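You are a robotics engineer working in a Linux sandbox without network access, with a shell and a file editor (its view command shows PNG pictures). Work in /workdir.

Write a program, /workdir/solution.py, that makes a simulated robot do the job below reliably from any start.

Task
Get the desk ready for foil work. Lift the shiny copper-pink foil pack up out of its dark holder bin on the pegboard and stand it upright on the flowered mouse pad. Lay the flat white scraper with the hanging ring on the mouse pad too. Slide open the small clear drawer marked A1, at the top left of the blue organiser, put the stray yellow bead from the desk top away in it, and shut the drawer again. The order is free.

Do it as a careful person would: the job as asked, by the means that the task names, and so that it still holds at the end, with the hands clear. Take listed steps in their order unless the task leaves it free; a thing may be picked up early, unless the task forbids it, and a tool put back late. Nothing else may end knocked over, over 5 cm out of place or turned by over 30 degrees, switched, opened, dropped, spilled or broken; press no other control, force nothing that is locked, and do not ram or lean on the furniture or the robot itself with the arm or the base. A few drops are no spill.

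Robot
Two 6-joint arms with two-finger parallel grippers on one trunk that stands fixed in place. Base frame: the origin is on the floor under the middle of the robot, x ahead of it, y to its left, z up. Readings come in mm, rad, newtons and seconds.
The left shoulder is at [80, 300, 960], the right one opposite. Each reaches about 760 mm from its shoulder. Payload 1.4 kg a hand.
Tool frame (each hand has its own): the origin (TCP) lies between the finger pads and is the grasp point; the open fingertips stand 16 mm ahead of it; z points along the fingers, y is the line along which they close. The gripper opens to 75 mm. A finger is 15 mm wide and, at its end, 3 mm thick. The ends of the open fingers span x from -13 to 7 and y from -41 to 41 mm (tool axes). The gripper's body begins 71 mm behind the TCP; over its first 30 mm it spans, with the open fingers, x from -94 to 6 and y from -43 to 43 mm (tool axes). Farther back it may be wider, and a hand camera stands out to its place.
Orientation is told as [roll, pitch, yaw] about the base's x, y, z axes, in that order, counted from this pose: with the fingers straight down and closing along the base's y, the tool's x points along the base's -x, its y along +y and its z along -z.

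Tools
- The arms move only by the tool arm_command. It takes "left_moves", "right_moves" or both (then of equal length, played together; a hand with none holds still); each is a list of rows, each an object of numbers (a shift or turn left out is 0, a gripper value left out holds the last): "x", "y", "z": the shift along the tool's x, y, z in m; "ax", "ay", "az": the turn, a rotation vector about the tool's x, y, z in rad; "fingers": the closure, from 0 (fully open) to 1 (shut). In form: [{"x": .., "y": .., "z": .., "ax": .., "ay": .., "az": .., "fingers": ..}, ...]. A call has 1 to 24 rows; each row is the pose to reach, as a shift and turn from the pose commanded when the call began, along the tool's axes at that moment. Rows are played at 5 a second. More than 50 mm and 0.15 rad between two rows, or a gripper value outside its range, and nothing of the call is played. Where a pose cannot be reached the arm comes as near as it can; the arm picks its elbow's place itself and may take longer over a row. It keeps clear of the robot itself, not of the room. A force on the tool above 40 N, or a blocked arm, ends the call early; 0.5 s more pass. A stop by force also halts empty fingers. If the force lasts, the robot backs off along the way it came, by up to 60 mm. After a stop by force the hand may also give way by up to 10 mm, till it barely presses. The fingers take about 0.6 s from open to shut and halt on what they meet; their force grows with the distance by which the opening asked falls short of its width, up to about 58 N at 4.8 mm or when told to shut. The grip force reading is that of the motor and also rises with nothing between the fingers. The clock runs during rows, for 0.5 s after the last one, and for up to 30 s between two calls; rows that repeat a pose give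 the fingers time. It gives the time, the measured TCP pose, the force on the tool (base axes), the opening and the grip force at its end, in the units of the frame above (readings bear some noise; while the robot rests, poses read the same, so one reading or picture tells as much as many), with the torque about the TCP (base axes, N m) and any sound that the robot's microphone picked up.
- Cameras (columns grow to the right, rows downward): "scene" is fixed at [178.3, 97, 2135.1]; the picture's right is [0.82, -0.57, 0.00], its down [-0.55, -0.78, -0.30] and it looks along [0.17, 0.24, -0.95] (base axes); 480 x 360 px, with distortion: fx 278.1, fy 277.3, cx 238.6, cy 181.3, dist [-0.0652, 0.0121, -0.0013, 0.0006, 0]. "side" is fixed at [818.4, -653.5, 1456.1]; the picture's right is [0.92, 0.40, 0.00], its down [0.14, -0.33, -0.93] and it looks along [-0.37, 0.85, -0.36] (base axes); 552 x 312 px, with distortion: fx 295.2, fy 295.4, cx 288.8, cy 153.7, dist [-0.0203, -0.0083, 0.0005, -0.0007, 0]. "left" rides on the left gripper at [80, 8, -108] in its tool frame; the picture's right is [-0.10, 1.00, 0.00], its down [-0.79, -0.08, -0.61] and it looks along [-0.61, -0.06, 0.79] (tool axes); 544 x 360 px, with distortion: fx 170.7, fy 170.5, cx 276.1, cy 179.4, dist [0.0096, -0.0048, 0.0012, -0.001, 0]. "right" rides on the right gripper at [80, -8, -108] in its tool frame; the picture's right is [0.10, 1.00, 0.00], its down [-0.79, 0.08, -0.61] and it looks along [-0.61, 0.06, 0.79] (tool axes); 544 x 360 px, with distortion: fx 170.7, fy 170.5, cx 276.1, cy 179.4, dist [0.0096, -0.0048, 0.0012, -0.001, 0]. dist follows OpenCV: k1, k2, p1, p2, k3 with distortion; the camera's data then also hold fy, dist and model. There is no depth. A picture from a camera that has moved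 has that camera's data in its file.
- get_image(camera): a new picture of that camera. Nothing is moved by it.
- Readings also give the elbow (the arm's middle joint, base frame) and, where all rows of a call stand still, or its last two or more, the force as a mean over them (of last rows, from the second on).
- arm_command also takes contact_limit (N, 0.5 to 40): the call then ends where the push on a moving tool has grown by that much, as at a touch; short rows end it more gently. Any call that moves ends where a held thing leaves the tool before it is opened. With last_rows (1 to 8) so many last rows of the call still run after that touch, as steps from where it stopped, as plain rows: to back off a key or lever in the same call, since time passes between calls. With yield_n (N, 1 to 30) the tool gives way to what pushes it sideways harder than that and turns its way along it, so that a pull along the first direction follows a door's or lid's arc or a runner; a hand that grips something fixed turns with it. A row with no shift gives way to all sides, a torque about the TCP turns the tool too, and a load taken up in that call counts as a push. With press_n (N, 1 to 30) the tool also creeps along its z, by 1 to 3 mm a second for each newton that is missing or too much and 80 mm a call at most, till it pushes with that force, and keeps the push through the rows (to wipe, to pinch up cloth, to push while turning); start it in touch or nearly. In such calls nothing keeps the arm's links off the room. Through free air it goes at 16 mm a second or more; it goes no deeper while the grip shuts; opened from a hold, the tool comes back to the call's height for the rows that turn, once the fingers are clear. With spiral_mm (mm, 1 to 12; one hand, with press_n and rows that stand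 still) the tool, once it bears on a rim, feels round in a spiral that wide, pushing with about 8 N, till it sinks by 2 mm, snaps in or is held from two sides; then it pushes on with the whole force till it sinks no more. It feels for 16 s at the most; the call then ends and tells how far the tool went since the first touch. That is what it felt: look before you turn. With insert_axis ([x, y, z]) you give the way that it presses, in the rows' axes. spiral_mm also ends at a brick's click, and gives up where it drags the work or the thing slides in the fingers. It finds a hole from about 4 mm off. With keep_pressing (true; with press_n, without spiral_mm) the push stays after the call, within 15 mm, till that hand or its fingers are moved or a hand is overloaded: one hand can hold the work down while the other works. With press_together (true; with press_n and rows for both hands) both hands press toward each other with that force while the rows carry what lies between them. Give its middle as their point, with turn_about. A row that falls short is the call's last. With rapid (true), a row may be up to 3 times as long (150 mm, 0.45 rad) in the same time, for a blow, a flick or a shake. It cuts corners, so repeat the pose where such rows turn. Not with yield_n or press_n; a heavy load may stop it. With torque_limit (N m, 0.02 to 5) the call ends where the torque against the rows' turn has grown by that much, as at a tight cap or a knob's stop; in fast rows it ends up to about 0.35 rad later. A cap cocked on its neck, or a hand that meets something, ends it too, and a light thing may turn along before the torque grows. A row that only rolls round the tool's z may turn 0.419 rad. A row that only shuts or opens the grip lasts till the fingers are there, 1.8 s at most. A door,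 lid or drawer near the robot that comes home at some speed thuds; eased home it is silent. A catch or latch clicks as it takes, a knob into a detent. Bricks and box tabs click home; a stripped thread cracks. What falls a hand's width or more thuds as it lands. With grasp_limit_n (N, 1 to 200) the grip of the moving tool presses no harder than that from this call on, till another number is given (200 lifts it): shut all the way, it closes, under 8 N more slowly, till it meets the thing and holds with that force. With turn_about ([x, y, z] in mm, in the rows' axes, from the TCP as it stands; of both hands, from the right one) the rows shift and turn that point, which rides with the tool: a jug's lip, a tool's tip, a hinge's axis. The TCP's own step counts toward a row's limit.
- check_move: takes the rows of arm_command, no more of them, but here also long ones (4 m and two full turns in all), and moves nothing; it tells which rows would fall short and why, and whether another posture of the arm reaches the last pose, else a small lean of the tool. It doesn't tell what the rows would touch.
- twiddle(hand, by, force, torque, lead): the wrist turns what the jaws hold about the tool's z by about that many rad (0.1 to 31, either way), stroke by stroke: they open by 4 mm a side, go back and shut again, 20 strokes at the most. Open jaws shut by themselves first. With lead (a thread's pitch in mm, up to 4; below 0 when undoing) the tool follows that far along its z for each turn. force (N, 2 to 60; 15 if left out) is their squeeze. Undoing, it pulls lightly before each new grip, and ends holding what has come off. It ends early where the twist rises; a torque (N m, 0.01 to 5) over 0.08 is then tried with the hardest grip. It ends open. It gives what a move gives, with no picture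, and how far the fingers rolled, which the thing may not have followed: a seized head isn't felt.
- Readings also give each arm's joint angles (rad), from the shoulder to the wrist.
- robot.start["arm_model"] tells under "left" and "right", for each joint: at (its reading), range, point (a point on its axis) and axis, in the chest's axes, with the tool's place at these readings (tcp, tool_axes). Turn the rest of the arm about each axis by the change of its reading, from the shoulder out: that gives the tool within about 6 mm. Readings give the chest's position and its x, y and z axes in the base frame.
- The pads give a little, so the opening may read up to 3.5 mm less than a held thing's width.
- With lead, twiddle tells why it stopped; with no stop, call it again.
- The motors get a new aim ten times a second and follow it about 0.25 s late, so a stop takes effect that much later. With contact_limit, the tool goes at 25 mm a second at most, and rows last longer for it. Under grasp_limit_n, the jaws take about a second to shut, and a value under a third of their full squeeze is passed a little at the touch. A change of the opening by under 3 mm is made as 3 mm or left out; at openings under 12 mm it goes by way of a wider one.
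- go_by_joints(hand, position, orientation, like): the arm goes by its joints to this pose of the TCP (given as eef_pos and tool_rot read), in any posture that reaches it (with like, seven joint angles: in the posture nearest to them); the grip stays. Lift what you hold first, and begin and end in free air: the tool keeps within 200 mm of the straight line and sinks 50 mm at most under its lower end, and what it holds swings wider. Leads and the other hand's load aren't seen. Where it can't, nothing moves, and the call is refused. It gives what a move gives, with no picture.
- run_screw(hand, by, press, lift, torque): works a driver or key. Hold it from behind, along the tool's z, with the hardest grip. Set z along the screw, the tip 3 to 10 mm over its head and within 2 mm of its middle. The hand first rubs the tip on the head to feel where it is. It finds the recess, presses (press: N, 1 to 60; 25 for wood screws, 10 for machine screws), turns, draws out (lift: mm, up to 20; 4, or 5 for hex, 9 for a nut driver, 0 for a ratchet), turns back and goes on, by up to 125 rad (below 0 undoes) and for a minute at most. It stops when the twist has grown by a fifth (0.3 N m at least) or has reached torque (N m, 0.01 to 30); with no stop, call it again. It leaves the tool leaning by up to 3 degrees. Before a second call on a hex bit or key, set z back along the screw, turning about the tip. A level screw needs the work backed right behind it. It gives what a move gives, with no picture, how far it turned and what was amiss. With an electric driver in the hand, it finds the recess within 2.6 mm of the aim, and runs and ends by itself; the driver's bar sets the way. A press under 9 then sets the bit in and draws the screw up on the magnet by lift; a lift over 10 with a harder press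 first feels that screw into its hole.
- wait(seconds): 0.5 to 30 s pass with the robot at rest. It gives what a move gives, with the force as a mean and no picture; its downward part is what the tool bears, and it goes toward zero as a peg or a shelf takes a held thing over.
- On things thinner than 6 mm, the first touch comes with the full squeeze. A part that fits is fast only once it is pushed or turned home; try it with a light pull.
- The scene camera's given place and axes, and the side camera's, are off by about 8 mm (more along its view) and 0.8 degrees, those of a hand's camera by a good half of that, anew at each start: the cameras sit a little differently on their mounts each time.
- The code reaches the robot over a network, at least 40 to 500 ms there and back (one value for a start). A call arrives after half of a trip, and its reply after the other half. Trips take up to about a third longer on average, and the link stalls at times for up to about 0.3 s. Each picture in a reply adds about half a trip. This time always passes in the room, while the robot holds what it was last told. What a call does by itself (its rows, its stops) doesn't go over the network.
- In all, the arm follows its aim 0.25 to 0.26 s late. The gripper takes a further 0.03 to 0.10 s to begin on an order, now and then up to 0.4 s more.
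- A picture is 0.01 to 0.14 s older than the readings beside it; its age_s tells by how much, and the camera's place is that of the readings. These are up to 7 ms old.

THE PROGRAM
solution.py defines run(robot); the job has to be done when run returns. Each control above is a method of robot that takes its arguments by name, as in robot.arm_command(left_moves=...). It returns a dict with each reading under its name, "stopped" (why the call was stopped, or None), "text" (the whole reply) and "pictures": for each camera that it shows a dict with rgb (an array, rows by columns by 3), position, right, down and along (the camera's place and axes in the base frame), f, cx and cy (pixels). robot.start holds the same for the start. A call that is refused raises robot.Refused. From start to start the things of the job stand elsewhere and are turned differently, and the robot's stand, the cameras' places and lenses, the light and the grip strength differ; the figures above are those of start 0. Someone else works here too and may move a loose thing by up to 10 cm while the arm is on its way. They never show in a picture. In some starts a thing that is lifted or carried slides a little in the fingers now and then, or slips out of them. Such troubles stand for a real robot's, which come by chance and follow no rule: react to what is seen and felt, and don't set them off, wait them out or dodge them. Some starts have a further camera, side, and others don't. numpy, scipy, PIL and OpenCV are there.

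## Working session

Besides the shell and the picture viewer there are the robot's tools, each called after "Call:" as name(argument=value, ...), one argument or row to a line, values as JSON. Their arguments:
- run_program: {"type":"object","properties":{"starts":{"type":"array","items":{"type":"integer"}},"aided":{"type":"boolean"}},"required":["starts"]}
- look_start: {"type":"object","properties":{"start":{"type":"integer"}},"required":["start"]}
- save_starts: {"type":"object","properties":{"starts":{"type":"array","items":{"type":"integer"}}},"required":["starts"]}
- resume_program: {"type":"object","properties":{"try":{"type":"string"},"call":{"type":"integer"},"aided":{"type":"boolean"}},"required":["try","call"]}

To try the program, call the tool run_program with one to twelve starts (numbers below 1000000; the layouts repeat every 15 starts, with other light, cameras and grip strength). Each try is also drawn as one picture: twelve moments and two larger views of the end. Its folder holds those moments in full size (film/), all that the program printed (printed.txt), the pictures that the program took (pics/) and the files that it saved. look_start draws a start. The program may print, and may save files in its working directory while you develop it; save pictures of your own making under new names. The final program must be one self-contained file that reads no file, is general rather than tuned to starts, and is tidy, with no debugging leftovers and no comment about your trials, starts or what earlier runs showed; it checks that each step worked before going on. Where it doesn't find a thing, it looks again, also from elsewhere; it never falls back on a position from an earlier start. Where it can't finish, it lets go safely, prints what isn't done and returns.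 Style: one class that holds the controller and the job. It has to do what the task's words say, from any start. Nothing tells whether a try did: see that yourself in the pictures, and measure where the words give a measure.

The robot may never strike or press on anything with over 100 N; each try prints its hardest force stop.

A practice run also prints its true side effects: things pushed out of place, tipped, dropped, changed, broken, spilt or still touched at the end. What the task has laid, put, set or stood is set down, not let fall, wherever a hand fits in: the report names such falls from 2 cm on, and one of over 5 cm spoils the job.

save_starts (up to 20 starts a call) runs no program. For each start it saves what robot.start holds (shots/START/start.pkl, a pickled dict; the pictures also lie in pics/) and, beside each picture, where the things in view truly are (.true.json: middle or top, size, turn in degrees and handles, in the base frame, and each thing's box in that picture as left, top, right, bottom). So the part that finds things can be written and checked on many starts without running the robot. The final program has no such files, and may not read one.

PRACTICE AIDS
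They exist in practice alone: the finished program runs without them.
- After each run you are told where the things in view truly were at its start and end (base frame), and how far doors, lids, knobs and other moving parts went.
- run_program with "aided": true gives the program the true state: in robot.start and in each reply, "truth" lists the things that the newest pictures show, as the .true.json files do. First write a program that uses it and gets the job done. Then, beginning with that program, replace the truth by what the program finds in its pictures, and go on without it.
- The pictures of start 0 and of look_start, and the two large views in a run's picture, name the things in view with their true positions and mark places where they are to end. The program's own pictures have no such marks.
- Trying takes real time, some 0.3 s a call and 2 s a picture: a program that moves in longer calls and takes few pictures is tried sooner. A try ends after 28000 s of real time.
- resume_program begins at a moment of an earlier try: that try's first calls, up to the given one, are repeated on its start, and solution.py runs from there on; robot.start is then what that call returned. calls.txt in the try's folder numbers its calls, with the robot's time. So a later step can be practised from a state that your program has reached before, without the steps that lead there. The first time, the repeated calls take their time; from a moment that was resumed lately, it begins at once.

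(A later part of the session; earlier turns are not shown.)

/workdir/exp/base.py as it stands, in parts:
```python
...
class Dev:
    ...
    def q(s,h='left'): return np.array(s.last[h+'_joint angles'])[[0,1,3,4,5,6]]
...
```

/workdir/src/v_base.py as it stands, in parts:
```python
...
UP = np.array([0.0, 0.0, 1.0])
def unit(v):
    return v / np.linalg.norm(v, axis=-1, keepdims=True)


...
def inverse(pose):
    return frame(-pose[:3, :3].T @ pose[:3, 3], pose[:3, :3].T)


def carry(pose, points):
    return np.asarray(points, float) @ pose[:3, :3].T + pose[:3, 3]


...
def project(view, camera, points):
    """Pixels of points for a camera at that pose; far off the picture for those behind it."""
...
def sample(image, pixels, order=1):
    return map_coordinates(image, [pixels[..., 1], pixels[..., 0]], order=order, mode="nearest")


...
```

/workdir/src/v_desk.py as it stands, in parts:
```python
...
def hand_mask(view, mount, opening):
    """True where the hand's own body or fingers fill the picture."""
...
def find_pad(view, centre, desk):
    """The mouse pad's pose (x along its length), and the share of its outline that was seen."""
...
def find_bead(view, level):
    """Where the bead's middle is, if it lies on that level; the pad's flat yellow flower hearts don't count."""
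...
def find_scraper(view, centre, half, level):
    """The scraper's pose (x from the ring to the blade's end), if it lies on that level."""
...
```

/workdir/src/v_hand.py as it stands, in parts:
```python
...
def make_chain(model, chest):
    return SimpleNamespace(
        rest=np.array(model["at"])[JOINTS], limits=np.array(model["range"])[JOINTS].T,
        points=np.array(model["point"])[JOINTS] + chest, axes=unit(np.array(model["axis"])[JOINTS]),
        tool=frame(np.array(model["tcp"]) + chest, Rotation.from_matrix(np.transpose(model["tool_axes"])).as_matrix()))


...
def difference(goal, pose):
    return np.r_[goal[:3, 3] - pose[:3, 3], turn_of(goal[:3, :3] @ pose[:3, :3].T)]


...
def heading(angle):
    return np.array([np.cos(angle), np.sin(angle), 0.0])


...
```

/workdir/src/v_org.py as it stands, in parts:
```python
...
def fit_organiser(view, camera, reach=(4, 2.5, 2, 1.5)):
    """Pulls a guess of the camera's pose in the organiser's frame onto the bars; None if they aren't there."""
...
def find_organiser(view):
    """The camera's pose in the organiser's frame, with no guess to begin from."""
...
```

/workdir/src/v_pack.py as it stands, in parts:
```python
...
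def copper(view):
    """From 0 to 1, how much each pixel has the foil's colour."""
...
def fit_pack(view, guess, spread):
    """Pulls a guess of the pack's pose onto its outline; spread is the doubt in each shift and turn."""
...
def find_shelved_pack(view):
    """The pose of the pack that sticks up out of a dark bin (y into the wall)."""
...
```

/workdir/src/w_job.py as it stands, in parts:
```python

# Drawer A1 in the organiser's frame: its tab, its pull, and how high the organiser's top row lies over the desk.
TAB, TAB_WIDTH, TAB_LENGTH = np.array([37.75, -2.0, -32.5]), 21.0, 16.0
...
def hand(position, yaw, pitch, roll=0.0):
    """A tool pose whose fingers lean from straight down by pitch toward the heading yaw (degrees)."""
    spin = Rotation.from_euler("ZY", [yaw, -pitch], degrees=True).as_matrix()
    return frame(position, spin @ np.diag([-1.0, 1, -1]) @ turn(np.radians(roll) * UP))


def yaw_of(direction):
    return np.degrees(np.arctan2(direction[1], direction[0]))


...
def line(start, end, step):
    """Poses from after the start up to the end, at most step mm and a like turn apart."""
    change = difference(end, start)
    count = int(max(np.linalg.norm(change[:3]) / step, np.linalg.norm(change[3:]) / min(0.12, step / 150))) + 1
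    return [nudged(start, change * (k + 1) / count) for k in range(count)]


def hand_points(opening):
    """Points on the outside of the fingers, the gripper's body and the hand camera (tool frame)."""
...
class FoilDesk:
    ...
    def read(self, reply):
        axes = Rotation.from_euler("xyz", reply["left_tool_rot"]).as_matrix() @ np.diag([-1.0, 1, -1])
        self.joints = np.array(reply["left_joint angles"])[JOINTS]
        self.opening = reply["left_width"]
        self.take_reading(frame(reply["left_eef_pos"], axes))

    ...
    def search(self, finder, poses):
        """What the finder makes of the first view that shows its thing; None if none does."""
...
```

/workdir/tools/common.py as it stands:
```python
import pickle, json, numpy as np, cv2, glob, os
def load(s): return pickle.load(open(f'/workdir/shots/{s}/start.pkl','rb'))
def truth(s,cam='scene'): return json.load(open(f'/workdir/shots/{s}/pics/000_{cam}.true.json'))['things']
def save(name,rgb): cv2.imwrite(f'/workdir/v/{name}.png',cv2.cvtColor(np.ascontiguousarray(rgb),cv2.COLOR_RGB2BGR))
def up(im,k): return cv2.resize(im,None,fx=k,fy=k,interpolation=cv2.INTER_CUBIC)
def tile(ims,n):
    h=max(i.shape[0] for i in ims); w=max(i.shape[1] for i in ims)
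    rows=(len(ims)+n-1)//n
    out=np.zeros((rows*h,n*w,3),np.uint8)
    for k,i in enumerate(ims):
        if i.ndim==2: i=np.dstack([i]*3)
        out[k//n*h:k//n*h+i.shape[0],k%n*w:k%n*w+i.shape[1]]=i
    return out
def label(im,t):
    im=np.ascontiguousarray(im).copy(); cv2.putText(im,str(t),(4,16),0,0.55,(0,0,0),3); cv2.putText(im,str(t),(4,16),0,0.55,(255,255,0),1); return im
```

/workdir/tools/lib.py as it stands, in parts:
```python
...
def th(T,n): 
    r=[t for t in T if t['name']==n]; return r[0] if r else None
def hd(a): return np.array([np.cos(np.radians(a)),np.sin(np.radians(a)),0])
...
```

```bash
cd /workdir; sed 's/left hand would fall short: row 1 (row 1://' runs/007_start1/printed.txt | head -3 | cut -c1-500;  sed 's/left hand would fall short: row 1 (row 1://; s/; no clear.*//' runs/007_start1/printed.txt | tail -24 | head -10 | cut -c1-110; cat > tools/h7.py <<'E'
from lib import *
exec(open('/workdir/src/w_job.py').read())
import re
d=load(1); ch=make_chain(d['arm_model']['left'],np.array(d['chest position'])); print(ch.points)
for l in open('/workdir/runs/007_start1/printed.txt'):
    if 'body' in l and re.match(r'-?\d+ \d+ \d+ \d+ ik',l):
        yaw,pitch,z,r=map(int,l.split()[:4]); P=hand(np.array([60,300,z])+r*hd(yaw),yaw,pitch); pts=carry(P,hand_points(75))
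        k=pts[:,0].argmin(); print(yaw,pitch,z,r,'nearest',pts[k],re.search('short by [\d.]+',l).group())
E
cd tools; python h7.py 2>/dev/null
```

```text
['stopped', 'text', 'left hand would fall short', 'truth', 'pictures']
 the arm would meet the robot's body; short by 32.0 mm and 0.087 rad; no clear posture reaches the last pose from here; it does with the tool turned by [0.105, 0.244, 0.0] rad about the base axes)
{'stopped': None, 'text': 'every row is in reach', 'every row is in reach': '', 'truth': [{'name': 'foil flake pack', 'centre': [391.0, 729.0, 1244.0], 'size': [60.0, 25.0, 130.0], 'yaw': -45.0, 'tilt': 0, 'foot_top_z': [1179.0, 1309.0]}, {'name': 'mouse pad', 'centre': [500.0, -30.0, 736.0], 'size': [250.0, 190.0, 3.0], 'yaw': -107.0, 'tilt': 0, 'foot_top_z': [735.0, 738.0]}, {'name': 'scraper', 'centre': [432.0, 291.0, 739.0], 'size': [32.0, 8.0, 117.0], 'yaw': -45.0, 'tilt': 90, 'foot_top_z':
0 0 760 140 ik 0.0  the arm would meet the robot's body; short by 11.0 mm and 0.0 rad
0 0 830 160 ik 0.0  the arm would meet the robot's body; short by 11.0 mm and 0.0 rad
0 0 900 140 ik 0.0  the arm would meet the robot's body; short by 14.0 mm and 0.0 rad
0 0 1000 420 ik 128.7  joint 4 at its end (1 is at the shoulder); short by 40.0 mm and 0.0 rad
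-25 25 760 260 ik 0.0  the arm would meet the robot's body; short by 4.0 mm and 0.017 rad; another posture of 
-25 25 830 180 ik 0.0  the arm would meet the robot's body; short by 20.0 mm and 0.07 rad
-25 25 900 200 ik 0.0  the arm would meet the robot's body; short by 16.0 mm and 0.052 rad
-25 25 1000 120 ik 0.0 every row is in reach
-60 25 760 340 ik 0.0  the arm would meet the robot's body; short by 36.0 mm and 0.105 rad
-60 25 830 300 ik 0.0  the arm would meet the robot's body; short by 14.0 mm and 0.052 rad
[[  60.   300.2  919.2]
 [  80.   300.1  960.1]
 [ 198.1  299.4 1196.2]
 [ 441.   298.1 1128.3]
 [ 479.7  297.9 1053.9]
 [ 439.8  298.  1019. ]]
0 0 760 140 nearest [ 88. 285. 873.] short by 11.0
0 0 830 160 nearest [108. 285. 943.] short by 11.0
0 0 900 140 nearest [  88.  285. 1013.] short by 14.0
-25 25 760 260 nearest [154.  239.6 815.1] short by 4.0
-25 25 830 180 nearest [ 81.5 273.4 885.1] short by 20.0
-25 25 900 200 nearest [ 99.6 265.  955.1] short by 16.0
-60 25 760 340 nearest [142.4 127.3 815.1] short by 36.0
-60 25 830 300 nearest [122.4 162.  885.1] short by 14.0
-60 25 900 200 nearest [ 72.4 248.6 955.1] short by 54.0
-30 75 1000 220 nearest [  64.3  251.3 1056.6] short by 27.0
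30 25 760 260 nearest [140.4 382.2 815.1] short by 27.0
30 25 830 180 nearest [ 71.1 342.2 885.1] short by 24.0
30 25 900 200 nearest [ 88.4 352.2 955.1] short by 18.0
30 75 1000 220 nearest [  64.3  348.7 1056.6] short by 27.0
```

```bash
cd /workdir; cat >> tools/lib.py <<'E'
exec(compile(open('/workdir/src/w_job.py').read(),'w_job.py','exec'))
def runs(pat):
    for f in sorted(glob.glob(f'/workdir/runs/{pat}/log.pkl')): yield f.split('/')[-2],pickle.load(open(f,'rb'))
def vw(l):
    v=SimpleNamespace(rgb=l['rgb'].astype(np.float32),lens=l['lens'],dist=l['dist'],pose=l['pose'],q=None); v.hidden=hand_mask(v,l['mount'],l['opening']); return v
E
cat > tools/h8.py <<'E'
from lib import *
ims=[];acc=[]
u,w=np.meshgrid(np.arange(-14,14,.1),np.arange(9,-9,-.1))
for n,L in runs('00[56]*'):
    for l in L:
        if l['tag'].startswith(('open_drawer:999','open_drawer:1003')):
            v=vw(l); c=fit_organiser(v,inverse(l['state']['organiser'])@v.pose)
            if c is None: print(n,l['tag'],'none'); continue
            px=project(v,c,np.dstack([37.75+u,-2+0*u,-16+w])); im=sample(v.rgb.mean(2),px,3); acc.append(im)
m=np.mean(acc,0); m=np.clip((m-m.min())/np.ptp(m)*255,0,255).astype(np.uint8); m=up(np.dstack([m]*3),3)
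for k in range(0,28,2): cv2.line(m,(k*30,0),(k*30,8),(255,0,0)); cv2.putText(m,str(k-14),(k*30,20),0,.4,(255,0,0))
for k in range(1,18,2): cv2.line(m,(0,k*30),(8,k*30),(255,0,0)); cv2.putText(m,str(9-k),(10,k*30+4),0,.4,(255,0,0))
save('a',m)
E
cd tools; python h8.py
```

```text
(no output)
```

View /workdir/v/a.png

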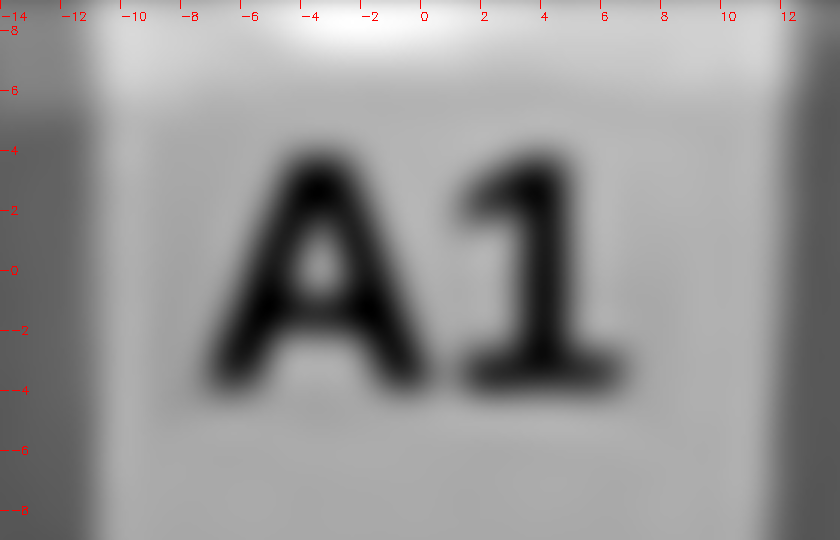

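```bash
cd /workdir; cat >> src/v_org.py <<'E'


# The marking "A1" on the drawer's front: its middle with the drawer shut, and its strokes.
LABEL = np.array([37.75, -2.0, -16.0])
STROKES = np.array([(-6.4, -3.5, -3.4, 3.3), (-3.4, 3.3, -0.4, -3.5), (-5.2, -1.5, -1.6, -1.5),
                    (2.0, 2.0, 4.1, 3.3), (4.1, 3.3, 4.1, -3.4), (1.9, -3.4, 6.2, -3.4)])


def drawer_travel(view, camera):
    """How far the marking A1 stands out from its shut place, for a camera above it; None if it isn't seen."""
    spots = np.array(list(np.ndindex(27, 17))) * 0.65 - [8.55, 5.3]
    ink = np.vstack([np.linspace(stroke[:2], stroke[2:], 20) for stroke in STROKES])
    pattern = -np.exp(-(np.linalg.norm(spots[:, None] - ink, axis=2).min(1) / 1.3) ** 2)
    pattern = unit(pattern - pattern.mean())
    places = LABEL + np.insert(spots, 1, 0, axis=1)
    outs = np.arange(-6, 108, 0.25)
    likeness = []
    for aside in (-1.5, -0.75, 0, 0.75, 1.5):
        values = sample(view.rgb.mean(2), project(view, camera, places + np.outer(outs, [0, -1, 0])[:, None] + [aside, 0, 0]))
        values -= values.mean(1, keepdims=True)
        likeness.append(values @ pattern / (np.linalg.norm(values, axis=1) + 20))
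    likeness = np.max(likeness, 0)
    view.q = likeness.max().round(2)
    return outs[likeness.argmax()] if likeness.max() > 0.55 else None
E
cat > tools/h9.py <<'E'
from lib import *
for n,L in runs('00[56]*'):
    out=[]
    for k,l in enumerate(L):
        if l['tag'].startswith(('put_bead_in_drawer:1045','put_bead_in_drawer:1048','put_bead_in_drawer:1054','shut_drawer')) or k in (2,7):
            v=vw(l); O=l['state']['organiser']; c=fit_organiser(v,inverse(O)@v.pose)
            if c is None: c=find_organiser(v)
            T=[t for t in l['truth'] if t['name']=='bead organiser drawer' and t['now']>0.2]
            d=drawer_travel(v,c if c is not None else inverse(O)@v.pose)
            out.append(f"{k}{'' if c is not None else '!'}: {d} ({T[0]['now'] if T else 0}) q{v.q:.2f}")
            if '1054' in l['tag']:
                b=find_bead(v,O[2,3]-44); out.append('bead '+str(None if b is None else carry(inverse(O),b)))
    print(n,' | '.join(out))
for n,L in runs('00[56]*'):
    for k,l in enumerate(L):
        if l['tag'].startswith('lay_scraper:1098') or (k==len(L)-1 and k>45):
            v=vw(l); s=l['state']; p=find_scraper(v,s['scraper'][:3,3],110,s['desk']+3); q=v.q; pad=find_pad(v,s['pad'][:3,3],s['desk'])
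            print(n,k,'scr',None if p is None else difference(p,s['scraper'])*[1,1,1,57,57,57],q,'pad',None if pad is None else difference(pad,s['pad'])*[1,1,1,57,57,57],v.q)
E
cd tools; python h9.py
```

```text
005_start0 2: None (0) q0.41 | 7: -6.0 (0) q0.84 | 18: 86.0 (88.1) q0.84 | 19: 86.0 (88.1) q0.84 | 21: 86.5 (88.1) q0.88 | bead [ 40.4 -31.3 -35.5] | 23: 2.25 (1.5) q0.88
006_start1 2: None (0) q0.46 | 7: -3.75 (0) q0.80
006_start11 2: None (0) q0.35 | 7: -6.0 (0) q0.80 | 18: 86.0 (88.1) q0.86 | 19: 86.0 (88.1) q0.85 | 21: 86.25 (88.1) q0.84 | bead [ 37.9 -18.9 -35.5] | 23: 3.75 (3.1) q0.88Traceback (most recent call last):
  File "/workdir/tools/h9.py", line 6, in <module>
    v=vw(l); O=l['state']['organiser']; c=fit_organiser(v,inverse(O)@v.pose)
                                                          ~~~~~~~^^^
  File "/workdir/src/v_base.py", line 31, in inverse
    return frame(-pose[:3, :3].T @ pose[:3, 3], pose[:3, :3].T)
                  ~~~~^^^^^^^^
TypeError: 'NoneType' object is not subscriptable
```

```bash
cd /workdir; cat > tools/h10.py <<'E'
from lib import *
spots = np.array(list(np.ndindex(27, 17))) * 0.65 - [8.55, 5.3]
ink = np.vstack([np.linspace(stroke[:2], stroke[2:], 20) for stroke in STROKES])
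pattern = -np.exp(-(np.linalg.norm(spots[:, None] - ink, axis=2).min(1) / 1.3) ** 2); pattern = unit(pattern - pattern.mean())
pl=np.insert(spots,1,0,axis=1)
A=[];b=[];info=[]
for n,L in runs('00[56]*'):
    for k,l in enumerate(L):
        O=l['state']['organiser']
        if O is None or k>23 or 'pick' in l['tag'] or 'search' in l['tag']: continue
        v=vw(l); c=fit_organiser(v,inverse(O)@v.pose)
        if c is None: c=find_organiser(v)
        if c is None: continue
        T=[t for t in l['truth'] if t['name']=='bead organiser drawer' and t['now']>0.2]; d=T[0]['now'] if T else 0
        g=v.rgb.mean(2)
        def f(x):
            val=sample(g,project(v,c,LABEL+[x[0],-d,x[1]]+pl)); val-=val.mean(); return -val@pattern/(np.linalg.norm(val)+20)
        x=min(((i,j) for i in np.arange(-4,4.1,.5) for j in np.arange(-4,4.1,.5)),key=f); r=minimize(f,x,method='Nelder-Mead')
        if r.fun>-.7: continue
        p=LABEL+[r.x[0],-d,r.x[1]]; w=unit(p-c[:3,3]); M=np.eye(3)-np.outer(w,w); A.append(M); b.append(M@(p+[0,d,0])); info.append((n[-7:],k,d,r.x,w))
x=np.linalg.lstsq(np.vstack(A),np.hstack(b),rcond=None)[0]; np.set_printoptions(precision=2); print(x,np.abs(np.vstack(A)@x-np.hstack(b)).mean())
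for i in info[:16]: print(i)
E
cd tools; python h10.py; sed -i 's/or k in (2,7):/:/' h9.py; python h9.py | tail -10
```

```text
[ 37.8   -0.88 -15.29] 0.19118266615820975
('_start0', 3, 0, array([-0.29,  0.33]), array([-0.1 ,  0.99,  0.06]))
('_start0', 4, 0, array([-0.48,  0.45]), array([0.05, 0.96, 0.28]))
('_start0', 5, 0, array([0.14, 0.02]), array([-0.21,  0.97,  0.07]))
('_start0', 6, 0, array([0.28, 0.24]), array([0.22, 0.98, 0.01]))
('_start0', 7, 0, array([-0.33,  0.8 ]), array([ 0.03,  1.  , -0.08]))
('_start0', 9, 0, array([-0.12,  0.33]), array([0.07, 0.99, 0.15]))
('_start0', 10, 0, array([0.02, 0.02]), array([0.04, 0.98, 0.2 ]))
('_start0', 11, 0, array([-0.12,  0.17]), array([0.06, 0.98, 0.21]))
('_start0', 12, 88.0, array([0.01, 0.68]), array([0.05, 0.97, 0.22]))
('_start0', 13, 88.1, array([0.03, 0.86]), array([0.04, 0.98, 0.18]))
('_start0', 18, 88.1, array([0.29, 1.96]), array([ 0.05,  0.71, -0.71]))
('_start0', 19, 88.1, array([0.08, 1.83]), array([ 0.07,  0.74, -0.67]))
('_start0', 20, 88.1, array([-0.02,  1.23]), array([ 0.1 ,  0.92, -0.37]))
('_start0', 21, 88.1, array([-0.18,  1.66]), array([ 0.09,  0.68, -0.73]))
('_start0', 22, 88.1, array([0.06, 0.91]), array([0.04, 0.99, 0.15]))
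('_start0', 23, 1.5, array([-0.18,  0.21]), array([0.03, 0.98, 0.18]))
006_start5 18: 85.0 (87.1) q0.87 | 19: 84.5 (87.1) q0.81 | 21: 85.25 (87.1) q0.82 | bead [ 42.9 -25.9 -35.5] | 23: 5.75 (4.7) q0.87
006_start7 18: 84.5 (86.9) q0.86 | 19: 84.5 (86.9) q0.84 | 21: 84.75 (86.9) q0.84 | bead [ 39.5 -26.4 -35.5] | 23: 7.25 (5.8) q0.85
005_start0 31 scr [ 2.8 -4.6  0.  -0.  -0.  -1. ] 0.74 pad [ 0.   0.   0.   0.   0.  -0.9] [0.71, 0.64, 0.79, 0.0]
005_start0 51 scr [ 2.3 -4.2  0.  -0.  -0.  -0.6] 0.78 pad [ 0.   0.   0.   0.   0.  -0.9] [1.0, 1.0, 0.64, 0.93]
006_start13 33 scr [ 9.5 -5.9  0.   0.  -0.  -0. ] 0.7 pad [ 4.   0.   0.   0.   0.  -0.9] [0.86, 0.86, 0.64, 0.14]
006_start13 53 scr [11.2 -1.6  0.   0.  -0.   0.3] 0.76 pad [4. 4. 0. 0. 0. 0.] [0.57, 0.71, 1.0, 0.93]
006_start3 31 scr [ 3.5 -4.4  0.  -0.  -0.  -2.4] 0.76 pad None [0.36, 0.0, 0.64, 0.21]
006_start3 51 scr [ 4.4 -1.6  0.  -0.  -0.  -1.9] 0.78 pad [0.  0.  0.  0.  0.  0.9] [0.0, 1.0, 0.64, 0.93]
006_start5 31 scr [  8.3 -10.5   0.   -0.    0.    0.1] 0.65 pad None [0.43, 0.0, 0.93, 0.36]
006_start5 51 scr [ 5.3 -8.2  0.  -0.   0.  -0.3] 0.8 pad [0. 0. 0. 0. 0. 0.] [0.43, 1.0, 1.0, 1.0]
```

```bash
cd /workdir; sed -i 's/^LABEL = .*/LABEL = np.array([37.8, -0.9, -15.3])/' src/v_org.py; cat > tools/h11.py <<'E'
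from lib import *
ims=[]
for n,L in runs('00[56]*'):
    ks=[k for k,l in enumerate(L) if l['tag'].startswith('take_pack:1144')]
    if not ks: continue
    k0=ks[0]; p=find_shelved_pack(vw(L[k0-3])); held=inverse(L[k0-1]['tool'])@p
    print(n,'held',held[:3,3])
    for k in range(k0-2,len(L)):
        l=L[k]; v=vw(l); T=th(l['truth'],'foil flake pack')
        g=l['tool']@held if k0<=k<len(L)-2 else (p if k<k0 else last); last=g
        f=fit_pack(v,g,np.array([8,8,8,.1,.1,.1]))
        if k-k0 in(1,3,4,5,9): continue
        s=None
        if f is not None:
            a=heading(np.radians(yaw_of(g[:3,1]))); b=np.cross(UP,a); d=difference(f,g); s=np.array([d[:3]@a,d[:3]@b,d[2],d[3:]@a*57,d[3:]@b*57,d[5]*57])
        print('  ',k-k0,s,v.q and ([int(x) for x in v.q[0]],)+v.q[1:],'tilt',np.degrees(np.arccos(g[2,2])).round(),T and T['tilt'])
        if k-k0 in (7,8,10,12): ims.append(label(np.vstack([l['rgb'][:250,170:380],np.dstack([(copper(v)*255).astype(np.uint8)[:250,170:380]]*3)]),f'{n[-7:]} {k-k0}'))
save('a',tile(ims,8))
E
cd tools; python h11.py
```

```text
005_start0 held [45.3  1.4 18.2]
   -2 [ 1.   0.5  0.2 -0.1 -2.   1.7] ([29, 28], 76, 76) tilt 1.0 0
   -1 [ 2.4 -0.   2.1  0.   0.4 -5.1] ([23, 24], 65, 65) tilt 1.0 0
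   0 [ 3.6 -0.5  4.9 -0.5 -1.6  1.6] ([18, 17], 53, 53) tilt 1.0 0
   2 [ 3.8 -0.5  4.3 -0.4 -1.5  0. ] ([21, 21], 60, 60) tilt 6.0 5
   6 [ 4.1 -0.6  4.4 -0.9 -2.2  1. ] ([35, 30], 84, 86) tilt 8.0 8
   7 [ 1.2 -1.1  1.2  0.7 -4.4 -3.1] ([31, 32], 80, 81) tilt 1.0 0
   8 [ 9.6 -1.6  8.4  0.2  3.5 -1.6] ([22, 32], 73, 77) tilt 0.0 0
   10 [ 8.7 -1.4  9.7  0.2  6.8 -0.8] ([21, 23], 63, 65) tilt 0.0 0
   11 [ 3.6 -0.7  5.1 -0.5  2.1  0.3] ([27, 20], 66, 73) tilt 0.0 0
   12 [ 0.   0.4  4.   0.4  2.2 -1.8] ([27, 29], 73, 83) tilt 0.0 0
   13 [  2.4  -2.    8.5  -0.1 -11.4   1.6] ([27, 29], 84, 96) tilt 0.0 0
006_start13 held [43.6  0.7 17.9]
   -2 [ 0.9 -0.5 -1.3  0.4 -2.3 -0.3] ([27, 27], 73, 73) tilt 1.0 0
   -1 [-0.6 -1.2  1.2  0.9  1.1  5. ] ([17, 28], 56, 57) tilt 1.0 0
   0 [ 5.1  0.1  2.9 -0.5  0.  -0.1] ([17, 17], 41, 45) tilt 1.0 1
   2 [ 4.5 -0.2 -0.3 -0.3  1.2 -1.5] ([19, 18], 55, 56) tilt 6.0 4
   6 [ 7.5  0.7  0.   0.  -2.7  0.6] ([36, 9], 68, 68) tilt 8.0 13
   7 [ 6.4 -1.  -3.8 -0.  -9.1 -1.1] ([31, 37], 89, 89) tilt 1.0 5
   8 [ -4.4  -2.   -0.5   6.2  11.3 -16.2] ([17, 9], 40, 47) tilt 1.0 5
   10 [  7.8  -3.7  -3.3   1.  -11.6 -10.1] ([16, 20], 50, 68) tilt 1.0 5
   11 [ 6.4 -3.5 -6.  -0.3  1.3 -1.3] ([10, 27], 51, 58) tilt 1.0 1
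   12 [16.4  1.2 -2.7 -0.9 -1.3  1.9] ([31, 38], 88, 91) tilt 1.0 0
   13 [ 6.9  0.4 -4.5 -0.6 -0.7 -5.5] ([35, 43], 113, 116) tilt 1.0 0
006_start3 held [44.9  0.4 19.6]
   -2 [ 0.5  0.1  1.   0.2 -1.4  0.3] ([28, 27], 74, 74) tilt 0.0 0
   -1 [ 1.9 -0.4  1.9  0.3 -0.   0. ] ([17, 29], 65, 65) tilt 0.0 0
   0 [ 2.4  0.5  3.9 -0.1 -1.3  1.3] ([17, 16], 52, 52) tilt 0.0 0
   2 [ 2.5  0.5  4.   0.3 -0.4  1. ] ([23, 22], 63, 63) tilt 5.0 5
   6 [ 2.4 -0.   2.4 -0.6 -1.7  0.2] ([35, 33], 86, 88) tilt 8.0 7
   7 [ 4.7  0.6  4.9 -0.7  4.6  1. ] ([22, 33], 74, 80) tilt 1.0 1
   8 [ 3.6 -1.4  2.5  1.8  1.6  2.1] ([32, 29], 82, 82) tilt 1.0 2
   10 [ 1.4 -1.1 -2.5  2.1  6.1  0.5] ([27, 23], 63, 67) tilt 1.0 2
   11 [ 3.4 -0.5  2.9  1.5  4.2  0.1] ([30, 29], 78, 83) tilt 0.0 0
   12 [-0.8  1.2 -0.2  1.8  8.8  4.3] ([40, 37], 93, 95) tilt 0.0 0
   13 [ -4.1   2.8  -1.5  -2.1  -2.3 -27.5] ([36, 33], 100, 102) tilt 0.0 0
006_start5 held [47.6  0.5 11.5]
   -2 [ 1.1 -1.   0.1  0.2 -1.9  1.1] ([27, 26], 72, 72) tilt 1.0 0
   -1 [ 2.  -0.9  0.7  0.4  0.  -0.4] ([15, 27], 55, 56) tilt 1.0 0
   0 [ 3.5  0.8  2.9 -0.  -1.1 -9.2] ([15, 15], 39, 42) tilt 1.0 0
   2 [ 3.3  1.2  1.8  0.  -0.7  0.7] ([15, 14], 45, 47) tilt 6.0 4
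   6 [ 9.5 -0.4  2.3 -2.  -8.7  1.3] ([36, 33], 87, 88) tilt 8.0 13
   7 [12.6  0.8  8.5 -2.9  3.1  1.4] ([17, 34], 69, 75) tilt 1.0 6
   8 [14.3 -2.1  8.1  1.1  1.4  0.7] ([23, 20], 62, 71) tilt 1.0 6
   10 [12.  -2.2  5.   1.7 -0.7 -1.1] ([27, 23], 68, 71) tilt 1.0 6
   11 [10.6 -1.1 -5.6  0.2 -2.7  2.4] ([31, 38], 88, 88) tilt 1.0 1
   12 [10.1  1.3 -2.7  1.8  1.   1.1] ([41, 15], 72, 82) tilt 1.0 0
   13 [10.4 -5.1  0.4 -0.8 -1.8  0.2] ([35, 33], 99, 99) tilt 1.0 0
```

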